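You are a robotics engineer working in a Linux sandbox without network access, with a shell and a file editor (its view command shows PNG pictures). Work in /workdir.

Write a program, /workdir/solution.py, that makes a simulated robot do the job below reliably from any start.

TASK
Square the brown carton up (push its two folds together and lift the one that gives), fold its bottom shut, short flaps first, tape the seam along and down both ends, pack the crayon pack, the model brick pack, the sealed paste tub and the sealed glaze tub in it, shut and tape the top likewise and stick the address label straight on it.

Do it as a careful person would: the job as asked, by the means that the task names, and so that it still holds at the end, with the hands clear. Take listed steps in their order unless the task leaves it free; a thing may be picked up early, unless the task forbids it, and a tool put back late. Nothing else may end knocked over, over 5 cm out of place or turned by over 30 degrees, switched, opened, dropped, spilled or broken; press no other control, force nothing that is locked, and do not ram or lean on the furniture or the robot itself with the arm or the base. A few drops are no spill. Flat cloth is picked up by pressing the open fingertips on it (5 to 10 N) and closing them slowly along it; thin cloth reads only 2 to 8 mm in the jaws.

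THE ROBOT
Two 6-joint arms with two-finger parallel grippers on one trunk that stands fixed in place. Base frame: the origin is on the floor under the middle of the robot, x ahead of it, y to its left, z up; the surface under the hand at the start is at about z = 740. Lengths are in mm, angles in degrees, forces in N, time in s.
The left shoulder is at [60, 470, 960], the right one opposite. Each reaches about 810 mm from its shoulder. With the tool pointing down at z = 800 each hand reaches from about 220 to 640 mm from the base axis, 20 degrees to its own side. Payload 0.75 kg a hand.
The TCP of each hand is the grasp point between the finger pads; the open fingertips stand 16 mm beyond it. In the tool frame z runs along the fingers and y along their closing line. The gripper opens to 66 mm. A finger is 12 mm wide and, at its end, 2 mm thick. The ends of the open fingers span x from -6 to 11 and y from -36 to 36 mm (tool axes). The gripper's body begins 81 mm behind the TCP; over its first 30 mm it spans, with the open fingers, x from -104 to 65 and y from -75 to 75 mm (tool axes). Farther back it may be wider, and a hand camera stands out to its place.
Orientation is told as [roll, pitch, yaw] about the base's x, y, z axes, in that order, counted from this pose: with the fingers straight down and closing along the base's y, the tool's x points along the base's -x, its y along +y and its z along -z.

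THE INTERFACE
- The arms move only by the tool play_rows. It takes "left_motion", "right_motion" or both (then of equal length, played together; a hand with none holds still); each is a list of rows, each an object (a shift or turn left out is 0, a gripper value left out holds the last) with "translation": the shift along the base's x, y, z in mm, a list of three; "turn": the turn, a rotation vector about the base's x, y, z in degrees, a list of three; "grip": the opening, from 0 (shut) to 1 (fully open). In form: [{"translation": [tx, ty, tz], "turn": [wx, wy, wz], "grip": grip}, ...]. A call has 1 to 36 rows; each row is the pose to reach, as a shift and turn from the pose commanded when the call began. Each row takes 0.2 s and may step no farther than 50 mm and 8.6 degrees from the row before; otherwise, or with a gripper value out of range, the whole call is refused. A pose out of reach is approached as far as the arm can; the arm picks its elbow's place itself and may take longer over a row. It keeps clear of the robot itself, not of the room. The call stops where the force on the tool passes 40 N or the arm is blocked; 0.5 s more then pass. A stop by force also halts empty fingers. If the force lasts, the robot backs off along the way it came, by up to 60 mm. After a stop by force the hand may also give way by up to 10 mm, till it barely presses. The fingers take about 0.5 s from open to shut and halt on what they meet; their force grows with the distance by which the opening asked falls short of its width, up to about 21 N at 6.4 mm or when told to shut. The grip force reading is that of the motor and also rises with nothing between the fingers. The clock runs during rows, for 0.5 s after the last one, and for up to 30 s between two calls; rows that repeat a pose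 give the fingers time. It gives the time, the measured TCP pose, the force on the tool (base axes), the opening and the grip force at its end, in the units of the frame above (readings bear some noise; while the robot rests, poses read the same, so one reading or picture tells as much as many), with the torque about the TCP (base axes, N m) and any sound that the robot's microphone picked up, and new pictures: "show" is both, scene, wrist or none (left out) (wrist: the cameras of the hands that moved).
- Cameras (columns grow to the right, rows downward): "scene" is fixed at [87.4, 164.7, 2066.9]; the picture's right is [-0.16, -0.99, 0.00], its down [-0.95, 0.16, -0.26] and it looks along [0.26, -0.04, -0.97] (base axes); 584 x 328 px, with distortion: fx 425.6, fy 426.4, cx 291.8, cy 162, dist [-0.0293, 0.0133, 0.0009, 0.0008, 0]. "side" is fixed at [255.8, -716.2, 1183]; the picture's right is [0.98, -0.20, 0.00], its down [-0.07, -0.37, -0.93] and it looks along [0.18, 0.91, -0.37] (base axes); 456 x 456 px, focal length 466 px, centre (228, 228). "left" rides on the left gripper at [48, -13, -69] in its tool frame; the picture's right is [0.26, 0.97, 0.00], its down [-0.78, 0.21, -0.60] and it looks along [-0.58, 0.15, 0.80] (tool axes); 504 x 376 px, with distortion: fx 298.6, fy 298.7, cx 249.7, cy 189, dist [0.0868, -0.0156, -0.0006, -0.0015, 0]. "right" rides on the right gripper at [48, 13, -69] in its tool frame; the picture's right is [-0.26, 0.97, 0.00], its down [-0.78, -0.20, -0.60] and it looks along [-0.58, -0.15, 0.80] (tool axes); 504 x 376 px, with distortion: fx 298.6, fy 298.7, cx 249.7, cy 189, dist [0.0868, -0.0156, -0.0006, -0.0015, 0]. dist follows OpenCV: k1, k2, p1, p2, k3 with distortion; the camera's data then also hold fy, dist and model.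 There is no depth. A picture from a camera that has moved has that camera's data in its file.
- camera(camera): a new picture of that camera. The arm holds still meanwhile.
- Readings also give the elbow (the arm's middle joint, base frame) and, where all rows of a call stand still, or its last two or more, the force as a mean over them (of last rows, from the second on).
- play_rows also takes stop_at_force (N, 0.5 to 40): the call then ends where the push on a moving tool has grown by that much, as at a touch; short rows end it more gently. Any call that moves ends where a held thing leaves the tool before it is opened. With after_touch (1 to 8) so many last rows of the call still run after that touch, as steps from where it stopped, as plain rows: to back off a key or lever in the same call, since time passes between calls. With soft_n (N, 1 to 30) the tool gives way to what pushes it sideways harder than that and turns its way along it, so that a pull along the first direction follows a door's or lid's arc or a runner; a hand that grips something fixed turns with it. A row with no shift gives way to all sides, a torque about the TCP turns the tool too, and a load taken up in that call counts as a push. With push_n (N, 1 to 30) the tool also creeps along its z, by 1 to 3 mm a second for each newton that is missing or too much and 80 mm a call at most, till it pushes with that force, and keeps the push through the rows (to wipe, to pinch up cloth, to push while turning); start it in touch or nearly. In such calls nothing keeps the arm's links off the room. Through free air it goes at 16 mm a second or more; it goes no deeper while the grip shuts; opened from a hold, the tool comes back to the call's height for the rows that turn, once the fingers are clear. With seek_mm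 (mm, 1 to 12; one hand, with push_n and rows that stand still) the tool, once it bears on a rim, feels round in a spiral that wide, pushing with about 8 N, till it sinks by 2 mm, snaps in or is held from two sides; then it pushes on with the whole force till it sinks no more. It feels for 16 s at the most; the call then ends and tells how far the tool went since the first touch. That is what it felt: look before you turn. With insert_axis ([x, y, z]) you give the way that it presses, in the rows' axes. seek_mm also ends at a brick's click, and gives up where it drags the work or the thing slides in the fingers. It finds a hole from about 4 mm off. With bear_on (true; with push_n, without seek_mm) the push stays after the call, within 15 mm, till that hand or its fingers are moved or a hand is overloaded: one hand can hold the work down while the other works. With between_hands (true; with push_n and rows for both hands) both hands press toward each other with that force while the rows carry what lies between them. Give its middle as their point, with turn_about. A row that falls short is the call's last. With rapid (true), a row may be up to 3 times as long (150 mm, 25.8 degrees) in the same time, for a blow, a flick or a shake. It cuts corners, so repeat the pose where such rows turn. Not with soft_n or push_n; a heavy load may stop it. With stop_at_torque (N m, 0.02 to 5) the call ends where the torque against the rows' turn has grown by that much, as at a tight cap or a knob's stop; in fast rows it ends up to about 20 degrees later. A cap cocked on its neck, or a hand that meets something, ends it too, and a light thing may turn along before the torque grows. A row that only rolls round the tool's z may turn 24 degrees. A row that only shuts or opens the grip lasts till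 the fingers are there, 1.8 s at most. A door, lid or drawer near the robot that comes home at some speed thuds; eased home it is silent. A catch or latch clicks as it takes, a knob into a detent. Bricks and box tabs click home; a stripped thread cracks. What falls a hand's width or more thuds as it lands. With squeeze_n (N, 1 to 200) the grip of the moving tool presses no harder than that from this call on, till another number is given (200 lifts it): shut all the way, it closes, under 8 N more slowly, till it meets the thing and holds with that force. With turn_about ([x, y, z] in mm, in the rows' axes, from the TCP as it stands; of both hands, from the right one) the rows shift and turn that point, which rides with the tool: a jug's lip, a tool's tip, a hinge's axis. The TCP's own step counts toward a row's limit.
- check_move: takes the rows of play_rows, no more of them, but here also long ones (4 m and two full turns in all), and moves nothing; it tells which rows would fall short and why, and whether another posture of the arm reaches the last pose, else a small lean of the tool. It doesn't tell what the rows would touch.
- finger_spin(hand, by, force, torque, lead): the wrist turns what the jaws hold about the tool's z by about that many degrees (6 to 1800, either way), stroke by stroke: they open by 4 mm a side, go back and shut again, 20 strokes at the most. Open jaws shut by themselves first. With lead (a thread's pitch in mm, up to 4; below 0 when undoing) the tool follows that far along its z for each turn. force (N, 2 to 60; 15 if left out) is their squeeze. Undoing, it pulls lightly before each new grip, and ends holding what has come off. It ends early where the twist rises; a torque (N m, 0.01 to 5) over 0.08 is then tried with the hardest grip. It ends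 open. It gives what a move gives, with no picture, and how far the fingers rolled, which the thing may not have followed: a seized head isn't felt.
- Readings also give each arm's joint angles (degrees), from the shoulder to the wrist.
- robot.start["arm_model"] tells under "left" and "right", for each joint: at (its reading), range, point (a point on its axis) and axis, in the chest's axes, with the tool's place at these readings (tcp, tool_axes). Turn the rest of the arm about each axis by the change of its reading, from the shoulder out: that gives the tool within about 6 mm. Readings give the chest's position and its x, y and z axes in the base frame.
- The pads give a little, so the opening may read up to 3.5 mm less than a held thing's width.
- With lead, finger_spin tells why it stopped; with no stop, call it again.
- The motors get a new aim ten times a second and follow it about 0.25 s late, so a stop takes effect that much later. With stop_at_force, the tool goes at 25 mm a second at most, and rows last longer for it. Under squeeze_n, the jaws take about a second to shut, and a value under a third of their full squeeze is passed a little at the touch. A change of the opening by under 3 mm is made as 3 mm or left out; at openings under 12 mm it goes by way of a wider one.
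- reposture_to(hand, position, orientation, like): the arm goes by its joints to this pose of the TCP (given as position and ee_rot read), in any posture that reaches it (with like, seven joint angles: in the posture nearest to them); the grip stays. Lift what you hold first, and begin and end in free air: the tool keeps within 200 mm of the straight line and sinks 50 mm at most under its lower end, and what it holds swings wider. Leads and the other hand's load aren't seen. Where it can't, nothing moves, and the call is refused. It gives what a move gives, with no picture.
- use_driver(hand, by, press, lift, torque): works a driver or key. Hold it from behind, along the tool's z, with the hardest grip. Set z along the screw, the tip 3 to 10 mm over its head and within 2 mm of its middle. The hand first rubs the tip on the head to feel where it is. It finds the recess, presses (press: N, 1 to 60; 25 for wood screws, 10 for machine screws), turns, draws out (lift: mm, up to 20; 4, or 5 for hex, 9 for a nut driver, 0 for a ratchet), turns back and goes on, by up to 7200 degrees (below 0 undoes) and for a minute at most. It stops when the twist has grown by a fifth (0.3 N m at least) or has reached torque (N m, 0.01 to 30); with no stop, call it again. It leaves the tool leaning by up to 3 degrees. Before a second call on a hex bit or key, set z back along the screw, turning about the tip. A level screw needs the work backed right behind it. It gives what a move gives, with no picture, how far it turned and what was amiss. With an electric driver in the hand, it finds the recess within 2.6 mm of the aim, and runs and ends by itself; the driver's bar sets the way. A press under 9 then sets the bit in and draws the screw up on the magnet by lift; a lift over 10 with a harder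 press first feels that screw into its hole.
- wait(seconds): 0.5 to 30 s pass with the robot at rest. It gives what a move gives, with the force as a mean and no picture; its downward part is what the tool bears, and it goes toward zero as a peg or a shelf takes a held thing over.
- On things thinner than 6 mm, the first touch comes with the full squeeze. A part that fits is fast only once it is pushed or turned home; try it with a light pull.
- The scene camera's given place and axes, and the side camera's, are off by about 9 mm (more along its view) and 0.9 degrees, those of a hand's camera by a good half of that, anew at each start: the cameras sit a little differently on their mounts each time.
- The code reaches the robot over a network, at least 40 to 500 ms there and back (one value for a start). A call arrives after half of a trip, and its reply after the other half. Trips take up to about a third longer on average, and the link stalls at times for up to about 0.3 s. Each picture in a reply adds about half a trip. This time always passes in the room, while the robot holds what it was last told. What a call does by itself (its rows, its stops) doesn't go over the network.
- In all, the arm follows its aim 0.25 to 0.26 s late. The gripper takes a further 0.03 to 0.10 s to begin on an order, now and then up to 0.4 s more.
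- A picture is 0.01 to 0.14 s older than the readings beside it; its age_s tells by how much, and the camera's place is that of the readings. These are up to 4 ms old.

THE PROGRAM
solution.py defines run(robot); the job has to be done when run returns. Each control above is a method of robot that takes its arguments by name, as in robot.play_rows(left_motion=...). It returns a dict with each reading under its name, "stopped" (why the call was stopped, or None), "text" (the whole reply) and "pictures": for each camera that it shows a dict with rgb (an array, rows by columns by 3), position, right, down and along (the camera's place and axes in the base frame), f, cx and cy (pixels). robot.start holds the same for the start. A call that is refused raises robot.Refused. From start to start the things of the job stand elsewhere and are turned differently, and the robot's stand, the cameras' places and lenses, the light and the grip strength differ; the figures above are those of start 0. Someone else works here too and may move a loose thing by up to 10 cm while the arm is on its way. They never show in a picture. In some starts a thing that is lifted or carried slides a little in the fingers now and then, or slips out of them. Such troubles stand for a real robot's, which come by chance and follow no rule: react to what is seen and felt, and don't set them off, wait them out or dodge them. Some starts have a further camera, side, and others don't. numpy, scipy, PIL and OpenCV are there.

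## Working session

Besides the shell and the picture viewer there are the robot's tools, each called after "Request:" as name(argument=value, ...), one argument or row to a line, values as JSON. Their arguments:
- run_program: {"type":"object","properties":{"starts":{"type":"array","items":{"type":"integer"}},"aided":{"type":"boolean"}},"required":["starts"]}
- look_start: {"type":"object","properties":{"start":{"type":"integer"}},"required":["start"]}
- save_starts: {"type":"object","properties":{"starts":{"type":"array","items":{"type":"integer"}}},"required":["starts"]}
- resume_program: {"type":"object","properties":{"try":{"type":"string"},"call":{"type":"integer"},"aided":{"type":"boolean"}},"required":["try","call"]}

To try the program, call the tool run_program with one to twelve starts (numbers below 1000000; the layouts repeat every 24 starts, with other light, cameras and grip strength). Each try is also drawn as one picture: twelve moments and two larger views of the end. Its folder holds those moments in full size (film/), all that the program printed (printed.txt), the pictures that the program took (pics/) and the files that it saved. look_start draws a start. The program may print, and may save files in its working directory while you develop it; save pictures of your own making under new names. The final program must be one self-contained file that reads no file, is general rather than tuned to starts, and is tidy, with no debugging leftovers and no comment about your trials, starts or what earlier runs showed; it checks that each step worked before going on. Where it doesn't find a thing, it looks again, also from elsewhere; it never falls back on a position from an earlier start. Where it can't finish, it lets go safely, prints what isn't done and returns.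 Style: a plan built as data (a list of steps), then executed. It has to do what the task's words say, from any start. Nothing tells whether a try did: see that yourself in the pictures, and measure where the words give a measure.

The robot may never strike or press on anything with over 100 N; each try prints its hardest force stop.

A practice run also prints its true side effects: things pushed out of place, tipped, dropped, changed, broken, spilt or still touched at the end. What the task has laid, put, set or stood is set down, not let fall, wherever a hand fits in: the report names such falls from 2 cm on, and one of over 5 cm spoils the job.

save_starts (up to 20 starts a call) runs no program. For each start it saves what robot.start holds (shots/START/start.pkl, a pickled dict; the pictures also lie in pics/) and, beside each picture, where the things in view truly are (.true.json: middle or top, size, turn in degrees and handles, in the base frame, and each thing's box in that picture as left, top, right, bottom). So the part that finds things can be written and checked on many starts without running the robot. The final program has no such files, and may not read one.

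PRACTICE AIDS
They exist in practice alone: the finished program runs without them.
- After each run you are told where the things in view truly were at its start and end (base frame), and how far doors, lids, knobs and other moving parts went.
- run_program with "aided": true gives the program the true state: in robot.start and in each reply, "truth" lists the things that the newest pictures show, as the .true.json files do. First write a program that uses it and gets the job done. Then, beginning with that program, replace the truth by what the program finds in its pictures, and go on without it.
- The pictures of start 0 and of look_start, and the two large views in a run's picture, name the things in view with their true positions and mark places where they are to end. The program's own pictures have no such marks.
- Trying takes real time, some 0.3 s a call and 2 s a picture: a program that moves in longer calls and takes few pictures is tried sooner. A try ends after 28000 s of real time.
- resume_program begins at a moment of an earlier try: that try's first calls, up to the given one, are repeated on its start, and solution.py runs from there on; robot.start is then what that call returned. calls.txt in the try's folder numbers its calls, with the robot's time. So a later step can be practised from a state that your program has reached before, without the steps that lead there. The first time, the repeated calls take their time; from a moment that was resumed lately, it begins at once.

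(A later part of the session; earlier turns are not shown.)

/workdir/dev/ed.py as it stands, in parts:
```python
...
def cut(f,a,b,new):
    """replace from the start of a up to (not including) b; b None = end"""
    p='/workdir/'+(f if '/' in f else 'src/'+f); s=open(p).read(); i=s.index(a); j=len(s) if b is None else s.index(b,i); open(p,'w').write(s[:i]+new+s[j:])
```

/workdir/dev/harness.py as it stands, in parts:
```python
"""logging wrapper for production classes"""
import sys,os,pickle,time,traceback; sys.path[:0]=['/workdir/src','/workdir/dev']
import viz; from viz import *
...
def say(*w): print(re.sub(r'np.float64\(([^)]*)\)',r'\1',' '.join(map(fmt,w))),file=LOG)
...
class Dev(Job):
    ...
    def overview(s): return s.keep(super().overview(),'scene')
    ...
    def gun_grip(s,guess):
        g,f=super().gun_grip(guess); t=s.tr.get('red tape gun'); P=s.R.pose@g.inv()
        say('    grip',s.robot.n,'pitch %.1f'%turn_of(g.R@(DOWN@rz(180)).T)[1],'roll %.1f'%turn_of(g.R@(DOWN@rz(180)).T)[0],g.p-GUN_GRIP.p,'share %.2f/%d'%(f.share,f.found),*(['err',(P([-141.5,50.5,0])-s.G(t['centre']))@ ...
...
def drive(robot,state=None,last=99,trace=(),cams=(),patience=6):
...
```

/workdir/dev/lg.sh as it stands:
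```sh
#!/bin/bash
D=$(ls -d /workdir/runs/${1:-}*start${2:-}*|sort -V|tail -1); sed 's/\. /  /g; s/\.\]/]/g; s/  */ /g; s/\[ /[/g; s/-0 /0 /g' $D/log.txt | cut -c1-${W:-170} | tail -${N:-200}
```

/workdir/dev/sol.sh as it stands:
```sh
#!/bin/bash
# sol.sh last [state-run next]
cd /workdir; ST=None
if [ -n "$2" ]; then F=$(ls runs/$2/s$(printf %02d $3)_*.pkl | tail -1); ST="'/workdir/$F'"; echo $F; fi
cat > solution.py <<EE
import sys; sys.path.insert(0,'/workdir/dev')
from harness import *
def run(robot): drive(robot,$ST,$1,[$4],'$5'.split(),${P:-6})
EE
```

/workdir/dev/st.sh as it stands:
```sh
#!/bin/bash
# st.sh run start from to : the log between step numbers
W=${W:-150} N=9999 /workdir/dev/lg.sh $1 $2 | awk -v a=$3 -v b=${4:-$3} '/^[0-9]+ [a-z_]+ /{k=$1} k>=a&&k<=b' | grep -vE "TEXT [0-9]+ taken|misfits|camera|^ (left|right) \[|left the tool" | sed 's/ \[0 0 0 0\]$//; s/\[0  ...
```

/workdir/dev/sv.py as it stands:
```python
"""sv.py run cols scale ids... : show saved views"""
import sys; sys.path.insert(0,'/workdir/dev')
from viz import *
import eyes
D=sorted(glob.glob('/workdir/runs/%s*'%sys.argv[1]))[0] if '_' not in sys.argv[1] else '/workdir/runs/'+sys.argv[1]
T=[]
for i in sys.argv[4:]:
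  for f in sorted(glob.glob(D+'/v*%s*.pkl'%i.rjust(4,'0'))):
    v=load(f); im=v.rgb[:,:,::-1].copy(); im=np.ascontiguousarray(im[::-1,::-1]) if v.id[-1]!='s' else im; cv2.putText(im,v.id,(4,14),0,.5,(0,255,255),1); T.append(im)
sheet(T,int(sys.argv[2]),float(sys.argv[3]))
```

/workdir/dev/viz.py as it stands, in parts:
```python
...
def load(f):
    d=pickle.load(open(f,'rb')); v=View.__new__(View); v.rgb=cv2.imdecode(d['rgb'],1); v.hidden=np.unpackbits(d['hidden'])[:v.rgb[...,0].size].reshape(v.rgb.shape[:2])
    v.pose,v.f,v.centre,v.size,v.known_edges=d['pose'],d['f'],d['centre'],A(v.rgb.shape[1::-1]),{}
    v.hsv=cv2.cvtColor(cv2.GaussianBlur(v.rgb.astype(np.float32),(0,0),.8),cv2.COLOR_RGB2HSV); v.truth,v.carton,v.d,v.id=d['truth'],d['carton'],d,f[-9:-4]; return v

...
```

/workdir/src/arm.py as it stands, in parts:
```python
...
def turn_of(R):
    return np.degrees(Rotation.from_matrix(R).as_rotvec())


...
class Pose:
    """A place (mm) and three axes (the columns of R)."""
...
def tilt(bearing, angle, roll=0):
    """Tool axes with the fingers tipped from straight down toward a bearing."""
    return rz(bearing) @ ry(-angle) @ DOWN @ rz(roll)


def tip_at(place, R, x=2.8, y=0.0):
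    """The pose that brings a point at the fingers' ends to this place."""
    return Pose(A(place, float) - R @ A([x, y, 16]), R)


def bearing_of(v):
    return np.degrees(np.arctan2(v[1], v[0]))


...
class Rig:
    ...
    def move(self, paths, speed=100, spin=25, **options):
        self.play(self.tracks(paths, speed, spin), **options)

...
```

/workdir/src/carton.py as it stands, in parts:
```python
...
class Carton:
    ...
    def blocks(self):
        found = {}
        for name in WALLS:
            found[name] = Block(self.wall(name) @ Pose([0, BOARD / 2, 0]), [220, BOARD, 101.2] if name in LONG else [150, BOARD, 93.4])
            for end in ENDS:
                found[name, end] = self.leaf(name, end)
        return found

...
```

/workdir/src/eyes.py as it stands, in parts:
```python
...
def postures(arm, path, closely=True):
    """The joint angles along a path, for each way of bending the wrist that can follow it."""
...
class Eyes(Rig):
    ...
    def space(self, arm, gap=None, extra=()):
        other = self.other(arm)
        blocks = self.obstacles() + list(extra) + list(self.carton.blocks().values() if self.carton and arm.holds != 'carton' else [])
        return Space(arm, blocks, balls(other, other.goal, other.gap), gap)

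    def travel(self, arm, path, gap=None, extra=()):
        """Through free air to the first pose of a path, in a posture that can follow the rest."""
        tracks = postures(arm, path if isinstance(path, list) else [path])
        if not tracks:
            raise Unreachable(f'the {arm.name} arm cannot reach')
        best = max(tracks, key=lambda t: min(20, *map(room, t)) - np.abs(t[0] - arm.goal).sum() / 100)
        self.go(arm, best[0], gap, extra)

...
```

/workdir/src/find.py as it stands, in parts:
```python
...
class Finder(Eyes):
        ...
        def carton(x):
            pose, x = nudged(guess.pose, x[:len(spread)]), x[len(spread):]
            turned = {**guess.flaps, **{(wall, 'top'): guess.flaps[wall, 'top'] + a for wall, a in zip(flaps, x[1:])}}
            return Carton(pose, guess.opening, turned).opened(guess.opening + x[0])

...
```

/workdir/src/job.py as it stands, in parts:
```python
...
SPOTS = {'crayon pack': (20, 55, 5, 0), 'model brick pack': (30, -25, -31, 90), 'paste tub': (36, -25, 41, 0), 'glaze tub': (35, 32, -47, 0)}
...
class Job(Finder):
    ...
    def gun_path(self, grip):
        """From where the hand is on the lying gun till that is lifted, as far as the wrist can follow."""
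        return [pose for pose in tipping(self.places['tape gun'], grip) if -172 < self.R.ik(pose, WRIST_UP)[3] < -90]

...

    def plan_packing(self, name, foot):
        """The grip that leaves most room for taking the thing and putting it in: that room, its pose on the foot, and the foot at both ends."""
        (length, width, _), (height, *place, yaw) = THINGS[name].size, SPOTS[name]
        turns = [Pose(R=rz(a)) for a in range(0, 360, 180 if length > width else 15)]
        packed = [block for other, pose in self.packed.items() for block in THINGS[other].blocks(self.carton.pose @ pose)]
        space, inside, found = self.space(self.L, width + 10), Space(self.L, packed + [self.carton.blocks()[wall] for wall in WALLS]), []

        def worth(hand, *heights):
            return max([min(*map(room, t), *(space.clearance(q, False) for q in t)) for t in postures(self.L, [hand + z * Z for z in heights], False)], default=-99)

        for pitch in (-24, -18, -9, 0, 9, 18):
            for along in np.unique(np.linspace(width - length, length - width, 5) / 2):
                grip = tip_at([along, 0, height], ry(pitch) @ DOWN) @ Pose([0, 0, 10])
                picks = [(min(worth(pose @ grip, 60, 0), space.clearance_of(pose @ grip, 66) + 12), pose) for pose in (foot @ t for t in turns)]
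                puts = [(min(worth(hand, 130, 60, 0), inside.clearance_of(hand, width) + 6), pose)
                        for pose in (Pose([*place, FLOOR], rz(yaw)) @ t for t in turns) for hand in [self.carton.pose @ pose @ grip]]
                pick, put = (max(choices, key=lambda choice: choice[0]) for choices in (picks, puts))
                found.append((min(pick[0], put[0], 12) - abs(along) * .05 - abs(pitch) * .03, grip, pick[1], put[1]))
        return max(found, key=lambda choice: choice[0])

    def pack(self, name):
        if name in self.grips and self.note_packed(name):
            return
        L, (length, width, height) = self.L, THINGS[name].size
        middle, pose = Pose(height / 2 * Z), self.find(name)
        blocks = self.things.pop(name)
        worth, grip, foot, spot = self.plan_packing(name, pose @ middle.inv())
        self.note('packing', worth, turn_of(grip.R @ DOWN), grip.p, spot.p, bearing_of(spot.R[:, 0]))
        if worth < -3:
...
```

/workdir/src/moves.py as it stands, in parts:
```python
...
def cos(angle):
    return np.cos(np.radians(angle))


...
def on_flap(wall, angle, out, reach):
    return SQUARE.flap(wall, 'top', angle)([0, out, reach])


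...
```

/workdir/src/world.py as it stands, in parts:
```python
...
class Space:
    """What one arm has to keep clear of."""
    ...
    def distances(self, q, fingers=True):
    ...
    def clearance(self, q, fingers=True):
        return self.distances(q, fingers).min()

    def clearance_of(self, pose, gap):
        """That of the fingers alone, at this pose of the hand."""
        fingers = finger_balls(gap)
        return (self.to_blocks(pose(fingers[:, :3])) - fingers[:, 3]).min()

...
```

```bash
cd /workdir; cat > solution.py <<'EE'
import sys; sys.path.insert(0,'/workdir/dev')
from harness import *
import harness
def put_back(s,name):
    arm=s.R; path=s.gun_path(s.grips[name])[::-1]
    s.travel(arm,path)
    for z in range(0,84,6):
        s.move({arm:path[0]+-z*Z},speed=30); s.overview(); t=s.now.get('red tape gun')
        say('   gap',s.robot.n,z,s.R.gap,t and (t['centre'],t.get('tilt'),t['handles']))
    for p in path[1::2]:
        s.move({arm:p},speed=30); s.overview(); t=s.now.get('red tape gun')
        say('   gap',s.robot.n,s.R.gap,t and (t['centre'],t.get('tilt'),t['handles']))
Dev.put_back=put_back
def run(robot): drive(robot,'/workdir/runs/102_start112/s13_554.pkl',13,[],[],0)
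EE
```

```text
(no output)
```

Request:
resume_program(
  try="102_start112",
  call=554,
  aided=true,
)

```text
start 112: the program ran to its end; ended at 1077 s after 58 calls; force stops 0; side effects: tape gun is still touched; picture: runs/104_start112/film.png
truly, at the start (base frame, mm): brown carton middle [389.0, 39.0, 742.0], turned -68.0 degrees; crayon pack middle [297.0, 344.0, 758.0], turned -87.0 degrees; brown carton inside top [347.0, 23.0, 818.0], turned -68.0 degrees; model brick pack middle [391.0, 258.0, 765.0], turned -87.0 degrees; sealed paste tub middle [386.0, 368.0, 768.0], turned -87.0 degrees; sealed glaze tub middle [302.0, 236.0, 767.0], turned -87.0 degrees; address label middle [517.0, 331.0, 815.0], turned -108.0 degrees; brown carton left bottom flap middle [297.0, 41.0, 748.0], turned to 0.0 degrees (shut 90.0, open 0.0); brown carton front bottom flap middle [306.0, 7.0, 742.0], turned to 0.0 degrees (shut 90.0, open 0.0); brown carton left wall middle [376.0, 72.0, 748.0], turned to 2.0 degrees (shut 90.0, open 0.0); brown carton back bottom flap middle [361.0, -133.0, 751.0], turned to 0.0 degrees (shut 90.0, open 0.0); brown carton left top flap middle [455.0, 103.0, 748.0], turned to 0.0 degrees (shut 90.0, open 0.0); brown carton back wall middle [444.0, -100.0, 751.0], turned to 178.0 degrees (shut 90.0, open 0.0); brown carton front top flap middle [471.0, 72.0, 742.0], turned to 0.0 degrees (shut 90.0, open 0.0); brown carton right bottom flap middle [378.0, -164.0, 744.0], turned to -0.0 degrees (shut 90.0, open 0.0); brown carton back top flap middle [527.0, -67.0, 751.0], turned to 0.0 degrees (shut 90.0, open 0.0)
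truly, at the end (base frame, mm): brown carton middle [334.0, -141.0, 866.0], turned -66.0 degrees; crayon pack middle [297.0, 344.0, 758.0], turned -87.0 degrees; brown carton inside top [404.0, -110.0, 911.0], turned -66.0 degrees; model brick pack middle [391.0, 258.0, 765.0], turned -87.0 degrees; sealed paste tub middle [386.0, 368.0, 768.0], turned -87.0 degrees; sealed glaze tub middle [302.0, 236.0, 767.0], turned -87.0 degrees; address label middle [517.0, 331.0, 815.0], turned -108.0 degrees; red tape gun middle [424.0, -319.0, 780.0], turned 12.0 degrees; brown carton right top flap middle [450.0, -215.0, 782.0], turned to -0.0 degrees (shut 90.0, open 0.0); brown carton right wall middle [450.0, -215.0, 866.0], turned to 87.5 degrees (shut 90.0, open 0.0); brown carton right bottom flap middle [436.0, -180.0, 911.0], turned to 93.6 degrees (shut 90.0, open 0.0); brown carton front top flap middle [334.0, -141.0, 778.0], turned to 0.6 degrees (shut 90.0, open 0.0); brown carton front bottom flap middle [369.0, -126.0, 917.0], turned to 90.2 degrees (shut 90.0, open 0.0); folded t-shirt middle [429.0, -608.0, 750.0], turned -91.0 degrees; folded t-shirt middle [420.0, -613.0, 771.0], turned -89.0 degrees; brown carton back bottom flap middle [442.0, -100.0, 917.0], turned to 90.4 degrees (shut 90.0, open 0.0)
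truly, parts that move: brown carton left bottom flap turns from 90 (shut) to 0 (open) degrees: 0 at the start, 0 to 90.8 on the way, 90.8 at the end; brown carton front bottom flap turns from 90 (shut) to 0 (open) degrees: 0 at the start, 0 to 90.2 on the way, 90.2 at the end; brown carton left wall turns from 90 (shut) to 0 (open) degrees: 2 at the start, 2 to 87.5 on the way, 87.5 at the end; brown carton back bottom flap turns from 90 (shut) to 0 (open) degrees: 0 at the start, 0 to 90.4 on the way, 90.4 at the end; brown carton left top flap turns from 90 (shut) to 0 (open) degrees: 0 at the start, 0 to 0 on the way, 0 at the end; brown carton back wall turns from 90 (shut) to 0 (open) degrees: 178 at the start, 92.5 to 178 on the way, 92.5 at the end; brown carton front top flap turns from 90 (shut) to 0 (open) degrees: 0 at the start, 0 to 0.6 on the way, 0.6 at the end; brown carton right bottom flap turns from 90 (shut) to 0 (open) degrees: -0 at the start, -0 to 93.6 on the way, 93.6 at the end
```

```bash
cd /workdir; cut -c1-200 runs/104_start112/log.txt
```

```text
13 put_back tape gun @554
   gap 560 0 21.7 ([443.0, -325.0, 905.0], 56, [[348.0, -328.0, 908.0]])
   gap 562 6 21.7 ([444.0, -325.0, 898.0], 56, [[349.0, -328.0, 901.0]])
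   gap 564 12 21.7 ([444.0, -325.0, 892.0], 56, [[349.0, -328.0, 895.0]])
   gap 566 18 21.7 ([444.0, -324.0, 888.0], 56, [[349.0, -327.0, 891.0]])
   gap 568 24 21.7 ([444.0, -324.0, 881.0], 56, [[349.0, -327.0, 883.0]])
   gap 570 30 21.7 ([443.0, -324.0, 875.0], 56, [[348.0, -327.0, 878.0]])
   gap 572 36 21.7 ([443.0, -324.0, 868.0], 56, [[348.0, -327.0, 871.0]])
   gap 574 42 21.7 ([443.0, -324.0, 863.0], 56, [[348.0, -327.0, 866.0]])
   gap 576 48 21.7 ([443.0, -324.0, 857.0], 56, [[348.0, -327.0, 860.0]])
   gap 578 54 21.7 ([444.0, -324.0, 851.0], 56, [[349.0, -327.0, 854.0]])
   gap 580 60 21.7 ([443.0, -324.0, 844.0], 56, [[348.0, -327.0, 847.0]])
   gap 582 66 21.7 ([443.0, -324.0, 839.0], 56, [[349.0, -327.0, 842.0]])
   gap 584 72 21.7 ([443.0, -324.0, 833.0], 56, [[348.0, -327.0, 836.0]])
   gap 586 78 21.7 ([443.0, -324.0, 827.0], 56, [[348.0, -328.0, 830.0]])
   gap 588 21.7 ([444.0, -324.0, 826.0], 56, [[349.0, -328.0, 828.0]])
   gap 590 21.7 ([443.0, -323.0, 824.0], 52, [[348.0, -330.0, 825.0]])
   gap 592 21.7 ([441.0, -322.0, 821.0], 48, [[346.0, -332.0, 823.0]])
   gap 594 21.7 ([439.0, -321.0, 818.0], 44, [[345.0, -333.0, 820.0]])
   gap 596 21.7 ([438.0, -319.0, 815.0], 40, [[344.0, -335.0, 816.0]])
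   gap 598 21.7 ([437.0, -318.0, 812.0], 36, [[343.0, -337.0, 813.0]])
   gap 600 21.7 ([434.0, -317.0, 808.0], 32, [[341.0, -339.0, 809.0]])
   gap 602 21.7 ([433.0, -317.0, 804.0], 28, [[341.0, -342.0, 805.0]])
   gap 604 21.7 ([431.0, -317.0, 800.0], 24, [[340.0, -344.0, 801.0]])
   gap 606 21.7 ([429.0, -317.0, 795.0], 20, [[339.0, -347.0, 796.0]])
   gap 608 21.7 ([427.0, -317.0, 790.0], 15, [[338.0, -350.0, 791.0]])
   gap 610 21.7 ([426.0, -318.0, 785.0], 11, [[338.0, -353.0, 786.0]])
   gap 612 21.7 ([424.0, -319.0, 780.0], 7, [[337.0, -356.0, 781.0]])
```

```bash
cd /workdir; P=0 dev/sol.sh 12 102_start112 12 12
```

```text
runs/102_start112/s12_489.pkl
```

Request:
resume_program(
  try="102_start112",
  call=489,
  aided=true,
)

```text
start 112: the program ran to its end; ended at 1036 s after 108 calls; force stops 0; side effects: tape gun is still touched; picture: runs/105_start112/film.png
truly, at the start (base frame, mm): brown carton middle [389.0, 39.0, 742.0], turned -68.0 degrees; crayon pack middle [297.0, 344.0, 758.0], turned -87.0 degrees; brown carton inside top [347.0, 23.0, 818.0], turned -68.0 degrees; model brick pack middle [391.0, 258.0, 765.0], turned -87.0 degrees; sealed paste tub middle [386.0, 368.0, 768.0], turned -87.0 degrees; sealed glaze tub middle [302.0, 236.0, 767.0], turned -87.0 degrees; address label middle [517.0, 331.0, 815.0], turned -108.0 degrees; brown carton left bottom flap middle [297.0, 41.0, 748.0], turned to 0.0 degrees (shut 90.0, open 0.0); brown carton front bottom flap middle [306.0, 7.0, 742.0], turned to 0.0 degrees (shut 90.0, open 0.0); brown carton left wall middle [376.0, 72.0, 748.0], turned to 2.0 degrees (shut 90.0, open 0.0); brown carton back bottom flap middle [361.0, -133.0, 751.0], turned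 to 0.0 degrees (shut 90.0, open 0.0); brown carton left top flap middle [455.0, 103.0, 748.0], turned to 0.0 degrees (shut 90.0, open 0.0); brown carton back wall middle [444.0, -100.0, 751.0], turned to 178.0 degrees (shut 90.0, open 0.0); brown carton front top flap middle [471.0, 72.0, 742.0], turned to 0.0 degrees (shut 90.0, open 0.0); brown carton right bottom flap middle [378.0, -164.0, 744.0], turned to -0.0 degrees (shut 90.0, open 0.0); brown carton back top flap middle [527.0, -67.0, 751.0], turned to 0.0 degrees (shut 90.0, open 0.0)
truly, at the end (base frame, mm): crayon pack middle [297.0, 344.0, 758.0], turned -87.0 degrees; brown carton inside top [404.0, -110.0, 911.0], turned -66.0 degrees; model brick pack middle [391.0, 258.0, 765.0], turned -87.0 degrees; sealed paste tub middle [386.0, 368.0, 768.0], turned -87.0 degrees; sealed glaze tub middle [302.0, 236.0, 767.0], turned -87.0 degrees; address label middle [517.0, 331.0, 815.0], turned -108.0 degrees; red tape gun middle [425.0, -158.0, 1141.0], turned 91.0 degrees; brown carton front bottom flap middle [369.0, -126.0, 917.0], turned to 90.2 degrees (shut 90.0, open 0.0); brown carton back bottom flap middle [442.0, -100.0, 917.0], turned to 90.4 degrees (shut 90.0, open 0.0); brown carton right bottom flap middle [437.0, -180.0, 911.0], turned to 93.6 degrees (shut 90.0, open 0.0); brown carton left bottom flap middle [374.0, -46.0, 913.0], turned to 90.8 degrees (shut 90.0, open 0.0); brown carton right wall middle [451.0, -215.0, 866.0], turned to 87.5 degrees (shut 90.0, open 0.0); brown carton back wall middle [477.0, -85.0, 866.0], turned to 92.5 degrees (shut 90.0, open 0.0); order parts board middle [344.0, 306.0, 744.0], turned -87.0 degrees; brown carton left wall middle [361.0, -11.0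, 866.0], turned to 87.5 degrees (shut 90.0, open 0.0); label feeder middle [542.0, 323.0, 777.0], turned -108.0 degrees
truly, parts that move: brown carton left bottom flap turns from 90 (shut) to 0 (open) degrees: 0 at the start, 0 to 153.7 on the way, 90.8 at the end; brown carton front bottom flap turns from 90 (shut) to 0 (open) degrees: 0 at the start, -2.2 to 90.4 on the way, 90.2 at the end; brown carton left wall turns from 90 (shut) to 0 (open) degrees: 2 at the start, 2 to 135 on the way, 87.5 at the end; brown carton back bottom flap turns from 90 (shut) to 0 (open) degrees: 0 at the start, -4.4 to 90.5 on the way, 90.4 at the end; brown carton left top flap turns from 90 (shut) to 0 (open) degrees: 0 at the start, 0 to 0 on the way, 0 at the end; brown carton back wall turns from 90 (shut) to 0 (open) degrees: 178 at the start, 45 to 178 on the way, 92.5 at the end; brown carton front top flap turns from 90 (shut) to 0 (open) degrees: 0 at the start, -0.5 to 2.7 on the way, 0.4 at the end; brown carton right bottom flap turns from 90 (shut) to 0 (open) degrees: -0 at the start, -0 to 158.7 on the way, 93.6 at the end
```

```bash
cd /workdir; dev/st.sh 105 112 12 | cut -c1-140 | tail -42
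```

```text
 501 want [-139 0 -46] -55 read [-141 -2 -44] -55 true [-141 -7 -45] -55 st-2 g21.7 c [2 1 -0] [0 0 -1] 93 [90 94 90 90]
 503 want [-125 0 -46] -55 read [-127 -2 -44] -55 true [-127 -7 -46] -55 st-2 g21.7 c [2 1 -0] [0 0 -1] 93 [90 94 90 90]
 505 want [-125 0 -46] -55 read [-127 -1 -45] -55 true [-127 -7 -46] -55 st-2 g21.7 c [2 1 -0] [0 0 -1] 93 [90 94 90 90]
 507 want [-125 0 -46] -55 read [-127 -1 -44] -55 true [-126 -4 -46] -55 st-1 g21.7 rip c [2 1 -0] [0 0 -1] 93 [90 94 90 90]
 509 want [-125 0 -46] -55 read [-126 -1 -43] -55 true [-127 -6 -47] -55 st-2 g21.7 c [2 0 -0] [0 0 -1] 93 [90 94 90 90]
 511 want [-125 0 -37] -57 read [-125 0 -40] -56 true [-127 -5 -48] -54 st-2 g21.9 c [2 0 -0] [0 0 -1] 93 [90 94 90 90]
 513 want [-125 0 -27] -60 read [-124 0 -31] -59 true [-126 -4 -38] -57 st-1 g21.9 rip c [2 0 0] [0 0 -1] 93 [90 94 90 90]
 515 want [-125 0 -16] -63 read [-125 0 -19] -61 true [-127 -5 -27] -59 st-2 g21.9 c [2 0 0] [0 0 -1] 93 [90 94 90 90]
 517 want [-125 0 -6] -66 read [-125 0 -10] -64 true [-126 -4 -18] -62 st-1 g21.9 rip c [2 0 0] [0 0 -1] 93 [90 94 90 90]
 519 want [-125 0 2] -66 read [-124 0 -1] -65 true [-126 -5 -9] -63 st-1 g21.9 c [2 0 0] [0 0 -1] 93 [90 94 90 90]
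 521 want [-125 0 7] -66 read [-114 3 13] -68 true [-115 -4 11] -67 st0 g21.7 rip c [2 0 0] [0 0 -1] 92 [91 94 90 90]
 523 want [-118 0 13] -45 read [-104 3 20] -47 true [-105 -5 17] -47 st-1 g21.7 c [2 0 0] [0 0 -1] 92 [91 94 90 90]
 525 want [-112 0 12] -25 read [-100 3 12] -27 true [-100 -2 11] -27 st-1 g21.7 c [2 0 -0] [0 0 -1] 92 [91 94 90 90]
 527 want [-108 0 12] -5 read [-100 3 11] -7 true [-97 -1 11] -8 st0 g21.7 c [2 0 -0] [0 0 -1] 92 [91 94 90 90]
 529 want [-98 0 12] 1 read [-98 2 11] 1 true [-94 1 12] -1 st0 g21.7 c [2 0 -0] [0 0 -1] 92 [91 94 90 90]
 531 want [-70 0 12] 1 read [-74 1 11] 1 true [-70 0 11] 0 st0 g21.7 rip c [2 0 -0] [0 0 -1] 93 [91 94 90 90]
 533 want [-70 0 12] 1 read [-73 2 11] 1 true [-71 -3 11] 0 st-1 g21.7 rip c [2 0 -0] [0 0 -1] 93 [91 94 90 90]
 539 want [-70 0 12] 1 read [-73 2 11] 1 true [-70 0 11] 0 st0 g21.7 c [2 0 -0] [0 0 -0] 93 [91 94 90 90]
 541 want [-70 0 12] 1 read [-73 2 11] 1 true [-70 0 11] 0 st0 g21.7 c [2 0 -0] [0 0 -0] 93 [91 94 90 90]
 543 want [-70 0 12] 1 read [-73 2 11] 1 true [-71 -1 11] 0 st0 g21.7 c [2 0 -0] [0 0 -1] 93 [91 94 90 90]
 545 want [-30 0 12] 8 read [-33 0 12] 8 true [-34 -4 12] 7 st-1 g21.7 rip, rip c [2 0 -0] [0 0 -1] 93 [91 94 90 90]
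 547 want [20 0 12] 10 read [19 0 12] 9 true [17 -3 11] 9 st-1 g21.7 rip c [2 0 -0] [0 0 -1] 93 [91 94 90 90]
 549 want [60 0 12] 12 read [59 1 12] 11 true [58 -1 11] 11 st0 g21.7 rip c [2 0 -0] [0 0 -1] 93 [91 94 90 90]
 551 want [90 0 12] 16 read [92 0 11] 14 true [90 -4 12] 14 st-1 g21.7 rip, rip c [2 0 -0] [0 0 -1] 93 [91 94 90 90]
 553 want [106 0 12] 30 read [125 7 3] 25 true [121 4 4] 25 st0 g21.7 rip c [2 0 -0] [0 0 -1] 93 [91 94 90 90]
 555 want [123 0 10] 38 read [134 4 3] 35 true [132 1 3] 35 st-1 g21.7 c [2 0 -0] [0 0 -1] 93 [91 94 90 90]
 557 want [132 0 0] 48 read [135 2 -3] 46 true [132 -3 -3] 46 st-1 g21.7 c [2 0 -0] [0 0 -1] 93 [91 94 90 90]
 559 want [132 0 -3] 63 read [135 1 -7] 61 true [132 -1 -7] 61 st-1 g21.7 c [2 0 -0] [0 0 -1] 93 [91 94 90 90]
 562 want [132 0 -6] 78 read [133 0 -11] 76 true [129 -3 -8] 77 st-1 g21.7 c [2 0 -0] [0 0 -1] 93 [91 94 90 90]
 565 want [125 0 -6] 78 read [128 0 -8] 76 true [126 -3 -9] 76 st-1 g21.7 rip c [2 0 -0] [0 0 -1] 93 [91 94 90 90]
 568 want [125 0 -6] 78 read [127 0 -7] 76 true [125 -3 -8] 76 st-1 g21.7 c [2 0 -0] [0 0 -1] 93 [91 94 90 90]
 571 want [125 0 -20] 78 read [127 1 -23] 77 true [126 -5 -26] 75 st-1 g21.7 rip c [2 1 -0] [0 0 -0] 92 [91 94 90 90]
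 574 want [125 0 -34] 77 read [127 1 -33] 77 true [127 -8 -36] 75 st-1 g21.7 c [2 1 -0] [0 0 -0] 92 [91 94 90 90]
 577 want [125 0 -46] 76 read [127 1 -45] 76 true [127 -10 -50] 74 st-1 g21.7 rip c [2 1 -0] [0 0 -0] 92 [91 94 90 90]
 580 want [127 0 -46] 60 read [127 0 -45] 60 true [128 -9 -48] 58 st-1 g21.9 c [2 1 -0] [0 0 -0] 92 [91 94 90 90]
 583 want [127 0 -46] 50 read [126 0 -44] 50 true [128 -4 -47] 48 st-2 g21.9 c [2 1 -0] [0 0 -0] 92 [91 94 90 90]
 585 want [127 0 -46] 44 read [126 0 -45] 44 true [129 -6 -48] 42 st-2 g21.9 c [2 1 -0] [0 0 -0] 92 [91 94 90 90]
 587 want [127 0 -46] 38 read [128 1 -46] 38 true [131 -2 -48] 36 st-1 g21.9 snap c [2 1 -0] [0 0 -0] 92 [91 94 90 90]
 589 want [150 0 -41] 30 read [155 1 -45] 28 true [157 -3 -46] 27 st-1 g21.9 c [2 1 -0] [0 0 -0] 92 [91 94 90 90]
 591 want [150 0 -41] 30 read [154 1 -45] 28 true [157 -3 -46] 27 st-1 g21.9 c [2 0 -0] [0 0 -0] 92 [91 94 90 90]
 595 want [150 0 30] 30 read [154 2 28] 28 true [157 -1 26] 26 st-1 g21.9 c [2 0 -0] [0 0 -1] 92 [91 94 90 90]
 597 want [0 0 80] 0 read [5 0 82] -1 true [7 -2 83] -2 st-1 g21.7 c [2 0 -0] [0 0 -0] 92 [91 94 90 90]
```

```bash
cd /workdir; python3 dev/sv.py 102_start106 2 1.1 0665s 066[0-4]l 068[0-2]l; cat > tmp/p.py <<'EE'
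import sys; sys.path.insert(0,'/workdir/dev')
from harness import *
import glob
j=pickle.load(open(glob.glob('/workdir/runs/102_start106/s17_*')[0],'rb'))
for n,p in j.places.items(): print(n,p.p.round(),round(bearing_of(p.R[:,0])))
n='crayon pack'; foot=j.places[n]@Pose(-10*Z); j.things.pop(n)
names=list(j.room)+[k for k,b in j.things.items() for _ in b]+list(j.carton.blocks())+['other']
sp=j.space(j.L,56)
for pitch in (-24,-18,0,18):
  for along in(-27,0,27):
    for t in(0,180):
      g=foot@Pose(R=rz(t))@tip_at([along,0,20],ry(pitch)@DOWN)@Pose([0,0,10])
      out=[]
      for tr in postures(j.L,[g+60*Z,g],False):
        d=np.min([sp.distances(q,False) for q in tr],0); out.append((round(min(map(room,tr))),round(d.min()),names[d.argmin()]))
      print(pitch,along,t,out,round(sp.clearance_of(g,66)))
EE
python3 tmp/p.py
```

```text
crayon pack [428. 169. 758.] 179
model brick pack [521. 258. 765.] 179
paste tub [410. 260. 768.] 0
glaze tub [536. 169. 767.] 0
tape gun [ 631. -386.  769.] 6
label [631. 292. 815.] -2
-24 -27 0 [(12, -4, ('front', 'top')), (6, -4, ('front', 'top'))] 9
-24 -27 180 [(39, -15, ('left', 'top')), (26, -15, ('left', 'top'))] -5
-24 0 0 [(17, -16, ('front', 'top')), (7, -16, ('front', 'top'))] 2
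-24 0 180 [(37, -18, ('left', 'top')), (24, -18, ('left', 'top'))] -9
-24 27 0 [(21, -11, ('front', 'top')), (7, -11, ('front', 'top'))] -6
-24 27 180 [(34, -9, ('left', 'top')), (22, -9, ('left', 'top'))] -5
-18 -27 0 [(16, -13, ('front', 'top')), (4, -13, ('front', 'top'))] 7
-18 -27 180 [(39, -17, ('left', 'top')), (16, -17, ('left', 'top'))] -6
-18 0 0 [(21, -14, ('front', 'top')), (4, -14, ('front', 'top'))] -1
-18 0 180 [(36, -17, ('left', 'top')), (14, -17, ('left', 'top'))] -7
-18 27 0 [(25, -4, ('front', 'top')), (5, -4, ('front', 'top'))] -9
-18 27 180 [(33, -2, ('front', 'top')), (13, -2, ('front', 'top'))] -1
0 -27 0 [(27, -9, ('front', 'top'))] 0
0 -27 180 [(33, -17, ('left', 'top'))] -8
0 0 0 [(31, 0, ('left', 'top'))] -8
0 0 180 [(30, 0, ('front', 'top'))] -4
0 27 0 [(34, -17, ('left', 'top'))] -9
0 27 180 [(27, -11, ('front', 'top'))] 2
18 -27 0 [(34, -4, ('left', 'top')), (13, -4, ('left', 'top'))] -5
18 -27 180 [(24, -7, ('front', 'top')), (5, -7, ('front', 'top'))] -7
18 0 0 [(36, -18, ('left', 'top')), (14, -18, ('left', 'top'))] -9
18 0 180 [(20, -18, ('front', 'top')), (4, -18, ('front', 'top'))] 2
18 27 0 [(39, -16, ('left', 'top')), (16, -16, ('left', 'top'))] -6
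18 27 180 [(15, -9, ('front', 'top')), (4, -9, ('front', 'top'))] 9
```

View /workdir/m.png

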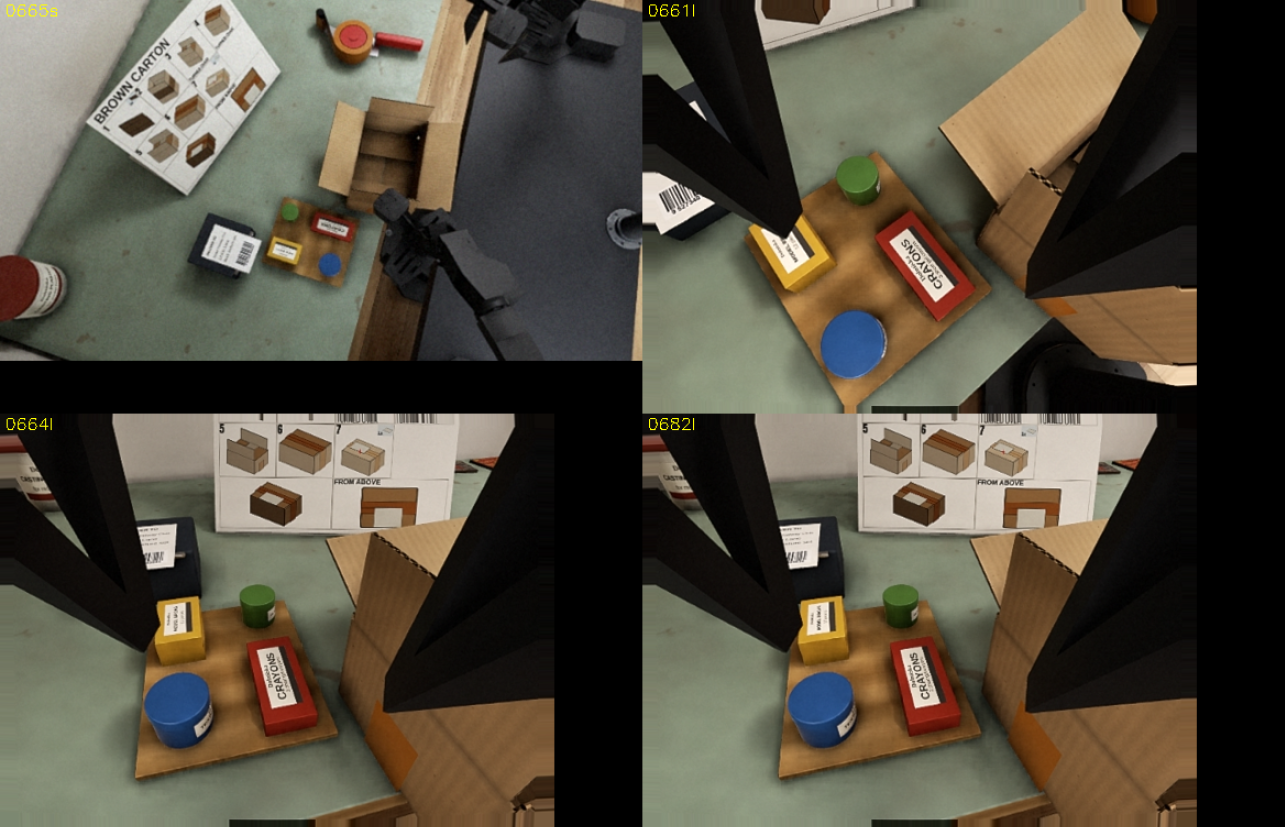

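```bash
cd /workdir; cat > tmp/e.py <<'EE'
import sys; sys.path.insert(0,'/workdir/dev')
from ed import *
cut('job','    def plan_packing','    def pack(','''    def plan_packing(self, name, foot):
        """The grip that leaves most room for taking the thing and putting it in: that room, its pose on the foot, and the foot at both ends."""
        (length, width, thickness), (height, *place, yaw) = THINGS[name].size, SPOTS[name]
        turns, middle = [Pose(R=rz(a)) for a in range(0, 360, 180 if length > width else 15)], Pose(thickness / 2 * Z)
        feet = [(foot @ t @ middle @ Pose(R=rx(lean)) @ middle.inv(), abs(lean)) for t in turns for lean in ((0, -9, 9, -17, 17) if length > width else (0,))]
        packed = [block for other, pose in self.packed.items() for block in THINGS[other].blocks(self.carton.pose @ pose)]
        space, inside, found = self.space(self.L, width + 10), Space(self.L, packed + [self.carton.blocks()[wall] for wall in WALLS]), []

        def worth(hand, *heights):
            return max([min(*map(room, t), *(space.clearance(q, False) for q in t)) for t in postures(self.L, [hand + z * Z for z in heights], False)], default=-99)

        for pitch in (-24, -18, -9, 0, 9, 18):
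            for along in np.unique(np.linspace(width - length, length - width, 5) / 2):
                grip = tip_at([along, 0, height], ry(pitch) @ DOWN) @ Pose([0, 0, 10])
                picks = [(min(worth(pose @ grip, 60, 0), space.clearance_of(pose @ grip, 66) + 12, 12) - lean / 3, pose) for pose, lean in feet]
                puts = [(min(worth(hand, 130, 60, 0), inside.clearance_of(hand, width) + 6), pose)
                        for pose in (Pose([*place, FLOOR], rz(yaw)) @ t for t in turns) for hand in [self.carton.pose @ pose @ grip]]
                pick, put = (max(choices, key=lambda choice: choice[0]) for choices in (picks, puts))
                found.append((min(pick[0], put[0]) - abs(along) * .05 - abs(pitch) * .03, grip, pick[1], put[1]))
        return max(found, key=lambda choice: choice[0])

''')
EE
cat dev/ed.py; python3 tmp/e.py; sed -i 's/, 12) - lean \/ 3, pose)/, 12 + room_bonus) - lean \/ 3, pose)/;s/12 + room_bonus/12/' src/job.py
cat > tmp/p.py <<'EE'
import sys; sys.path.insert(0,'/workdir/dev')
from harness import *
import glob
j=pickle.load(open(glob.glob('/workdir/runs/102_start106/s17_*')[0],'rb'))
for n in ITEMS:
  foot=j.places[n]@Pose(-THINGS[n].size[2]/2*Z); j.things.pop(n); t=time.time()
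  w,g,f,s=j.plan_packing(n,foot); print(n,round(w,1),g.p.round(),turn_of(g.R@DOWN).round(),f.R[:,2].round(2),time.time()-t); j.packed[n]=s@Pose(THINGS[n].size[2]/2*Z)
EE
python3 tmp/p.py
cat > solution.py <<'EE'
import sys; sys.path.insert(0,'/workdir/dev')
from harness import *
import moves
def on_long_flap(angle, out, reach):
    return tip_at(on_flap('back', angle, out, reach) + np.interp(angle, (0,20,45, 90), (-14,-20,-12, 12)) * X, tilt(180, 42 + 4 * cos(angle), -25 * cos(angle) ** 3))
moves.on_long_flap=on_long_flap
def run(robot): drive(robot,'/workdir/runs/102_start106/s10_286.pkl',10,[10],[],0)
EE
```

```text
def sub(f,a,b,n=1):
    p='/workdir/'+(f if '/' in f else 'src/'+f); s=open(p).read(); assert s.count(a)>=1,(f,a[:60]); open(p,'w').write(s.replace(a,b) if n==0 else s.replace(a,b,n))
def cut(f,a,b,new):
    """replace from the start of a up to (not including) b; b None = end"""
    p='/workdir/'+(f if '/' in f else 'src/'+f); s=open(p).read(); i=s.index(a); j=len(s) if b is None else s.index(b,i); open(p,'w').write(s[:i]+new+s[j:])
crayon pack -6.3 [16.  0. 26.] [0. 0. 0.] [0. 0. 1.] 0.30499982833862305
model brick pack 6.8 [ 0.  0. 37.] [  0. -24.   0.] [0. 0. 1.] 0.21027636528015137
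paste tub 11.7 [ 2.  0. 42.] [ 0. -9.  0.] [0. 0. 1.] 0.5907037258148193
glaze tub 10.3 [ 0.  0. 42.] [  0. -24.   0.] [0. 0. 1.] 0.43979835510253906Traceback (most recent call last):
  File "/workdir/tmp/e.py", line 3, in <module>
    cut('job','    def plan_packing','    def pack(','''    def plan_packing(self, name, foot):
    ~~~^^^^^^^^^^^^^^^^^^^^^^^^^^^^^^^^^^^^^^^^^^^^^^^^^^^^^^^^^^^^^^^^^^^^^^^^^^^^^^^^^^^^^^^^
            """The grip that leaves most room for taking the thing and putting it in: that room, its pose on the foot, and the foot at both ends."""
            ^^^^^^^^^^^^^^^^^^^^^^^^^^^^^^^^^^^^^^^^^^^^^^^^^^^^^^^^^^^^^^^^^^^^^^^^^^^^^^^^^^^^^^^^^^^^^^^^^^^^^^^^^^^^^^^^^^^^^^^^^^^^^^^^^^^^^^^^
    ...<18 lines>...
    
    
    ''')
    ^^^^
  File "/workdir/dev/ed.py", line 5, in cut
    p='/workdir/'+(f if '/' in f else 'src/'+f); s=open(p).read(); i=s.index(a); j=len(s) if b is None else s.index(b,i); open(p,'w').write(s[:i]+new+s[j:])
                                                   ~~~~^^^
FileNotFoundError: [Errno 2] No such file or directory: '/workdir/src/job'
```

Request:
resume_program(
  try="102_start106",
  call=286,
  aided=true,
)

```text
start 106: the program ran to its end; ended at 722 s after 56 calls; force stops 0; side effects: carton back bottom is still touched; carton front bottom is still touched; picture: runs/106_start106/film.png
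truly, at the start (base frame, mm): brown carton middle [499.0, -20.0, 742.0], turned -82.0 degrees; crayon pack middle [422.0, 173.0, 758.0], turned 0.0 degrees; brown carton inside top [454.0, -26.0, 818.0], turned -82.0 degrees; model brick pack middle [512.0, 263.0, 765.0], turned 0.0 degrees; sealed paste tub middle [402.0, 263.0, 768.0], turned 0.0 degrees; sealed glaze tub middle [530.0, 173.0, 767.0], turned 0.0 degrees; address label middle [624.0, 297.0, 815.0], turned -92.0 degrees; brown carton front bottom flap middle [411.0, -32.0, 742.0], turned to 0.0 degrees (shut 90.0, open 0.0); brown carton left bottom flap middle [410.0, 3.0, 748.0], turned to 0.0 degrees (shut 90.0, open 0.0); brown carton back bottom flap middle [431.0, -181.0, 751.0], turned to 0.0 degrees (shut 90.0, open 0.0); order parts board middle [462.0, 218.0, 744.0], turned 0.0 degrees; brown carton left wall middle [494.0, 15.0, 748.0], turned to 2.0 degrees (shut 90.0, open 0.0); brown carton right bottom flap middle [440.0, -215.0, 744.0], turned to -0.0 degrees (shut 90.0, open 0.0); brown carton back wall middle [519.0, -168.0, 751.0], turned to 178.0 degrees (shut 90.0, open 0.0); brown carton left top flap middle [578.0, 27.0, 748.0], turned to 0.0 degrees (shut 90.0, open 0.0); brown carton front top flap middle [587.0, -8.0, 742.0], turned to 0.0 degrees (shut 90.0, open 0.0)
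truly, at the end (base frame, mm): brown carton middle [329.0, -147.0, 866.0], turned -65.0 degrees; crayon pack middle [422.0, 173.0, 758.0], turned 0.0 degrees; brown carton inside top [399.0, -115.0, 911.0], turned -65.0 degrees; model brick pack middle [512.0, 263.0, 765.0], turned 0.0 degrees; sealed paste tub middle [402.0, 263.0, 768.0], turned 0.0 degrees; sealed glaze tub middle [530.0, 173.0, 767.0], turned 0.0 degrees; address label middle [624.0, 297.0, 815.0], turned -92.0 degrees; brown carton left bottom flap middle [368.0, -52.0, 913.0], turned to 90.4 degrees (shut 90.0, open 0.0); brown carton left wall middle [354.0, -16.0, 866.0], turned to 87.4 degrees (shut 90.0, open 0.0); brown carton front bottom flap middle [364.0, -131.0, 917.0], turned to 90.2 degrees (shut 90.0, open 0.0); brown carton back bottom flap middle [437.0, -105.0, 917.0], turned to 90.4 degrees (shut 90.0, open 0.0); brown carton back wall middle [471.0, -89.0, 866.0], turned to 92.6 degrees (shut 90.0, open 0.0); brown carton right bottom flap middle [432.0, -185.0, 907.0], turned to 99.3 degrees (shut 90.0, open 0.0); brown carton left top flap middle [354.0, -16.0, 781.0], turned to -0.1 degrees (shut 90.0, open 0.0); brown carton back top flap middle [472.0, -89.0, 778.0], turned to -0.9 degrees (shut 90.0, open 0.0); brown carton front top flap middle [330.0, -147.0, 778.0], turned to 2.3 degrees (shut 90.0, open 0.0)
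truly, parts that move: brown carton front bottom flap turns from 90 (shut) to 0 (open) degrees: 0 at the start, -7.6 to 90.3 on the way, 90.2 at the end; brown carton left bottom flap turns from 90 (shut) to 0 (open) degrees: 0 at the start, 0 to 154.2 on the way, 90.4 at the end; brown carton back bottom flap turns from 90 (shut) to 0 (open) degrees: 0 at the start, -4.7 to 90.4 on the way, 90.4 at the end; brown carton left wall turns from 90 (shut) to 0 (open) degrees: 2 at the start, 2 to 135 on the way, 87.4 at the end; brown carton right bottom flap turns from 90 (shut) to 0 (open) degrees: -0 at the start, -0 to 164.4 on the way, 99.3 at the end; brown carton back wall turns from 90 (shut) to 0 (open) degrees: 178 at the start, 45 to 178 on the way, 92.6 at the end; brown carton left top flap turns from 90 (shut) to 0 (open) degrees: 0 at the start, -0.1 to 0 on the way, -0.1 at the end; brown carton front top flap turns from 90 (shut) to 0 (open) degrees: 0 at the start, 0 to 3.2 on the way, 2.3 at the end
```

```bash
cd /workdir; dev/st.sh 106 106 10 | cut -c1-140 | head -16;  dev/st.sh 106 106 10 | tail -2
```

```text
10 fold_long_flaps @286
 298 l[-14 94 118][0 1 2] g0 r[14 -94 118][1 0 -2] g0 c [0 0 -0] [0 0 -0] 90 [90 99 0 -1]
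 300 l[-16 80 113][0 -3 7] g0 r[16 -80 113][0 1 2] g0 c [0 1 -0] [0 0 -0] 89 [90 99 5 6]
 302 l[-19 70 112][1 3 7] g0 r[19 -70 112][-1 0 1] g0 c [1 2 -0] [0 0 -0] 88 [90 99 10 12]
 304 l[-18 60 109][0 5 7] g0 r[18 -60 109][-1 0 1] g0 c [1 2 -0] [0 0 -0] 88 [90 99 17 21]
 306 l[-15 51 104][1 -4 4] g0 r[16 -51 104][1 0 -1] g0 c [2 2 -0] [0 0 -0] 88 [90 99 32 30]
 308 l[-13 42 98][0 0 4] g0 r[13 -42 98][3 1 -0] g0 c [2 4 -0] [0 0 -0] 89 [90 99 39 38]
 310 l[-8 35 90][0 1 4] g0 r[8 -35 90][4 1 1] g0 c [2 4 -0] [0 0 1] 92 [90 99 49 48]
 312 l[-3 29 82][1 -1 0] g0 r[3 -29 82][-2 -1 1] g0 c [1 4 -0] [0 0 1] 93 [90 99 63 59]
 314 l[2 25 72][2 -4 2] g0 r[-2 -25 72][-3 -2 1] g0 c [1 4 -0] [0 0 1] 93 [90 99 72 70]
 316 l[7 23 62][1 -1 2] g0 r[-7 -23 62][2 0 0] g0 c [1 5 -0] [0 0 1] 93 [90 99 82 82]
 318 l[12 23 52][1 0 3] g0 r[-12 -23 52][6 0 4] g0 c [1 5 -0] [0 0 1] 93 [90 99 90 90]
 320 l[12 25 51][1 -3 3] g0 r[-12 -25 51][6 1 4] g0 c [2 4 -0] [0 0 1] 93 [90 99 90 90]
 322 l[20 35 59][2 -7 1] g0 c [2 4 -0] [0 0 1] 93 [90 99 83 90]
 324 l[32 25 61][1 2 4] g22 c [1 4 -0] [0 0 1] 93 [90 99 79 90]
 326 l[44 14 62][-1 5 4] g44 c [1 4 -0] [0 0 1] 93 [90 99 78 90]
 336 r[-57 -25 91][1 0 -1] g0 c [1 5 -0] [0 0 1] 93 [90 99 90 90]
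 carton 0340r [404 -121 867] 114 open 92 [90 90 92 90] share 0.60/510 e -1 [90 99 90 90]
```

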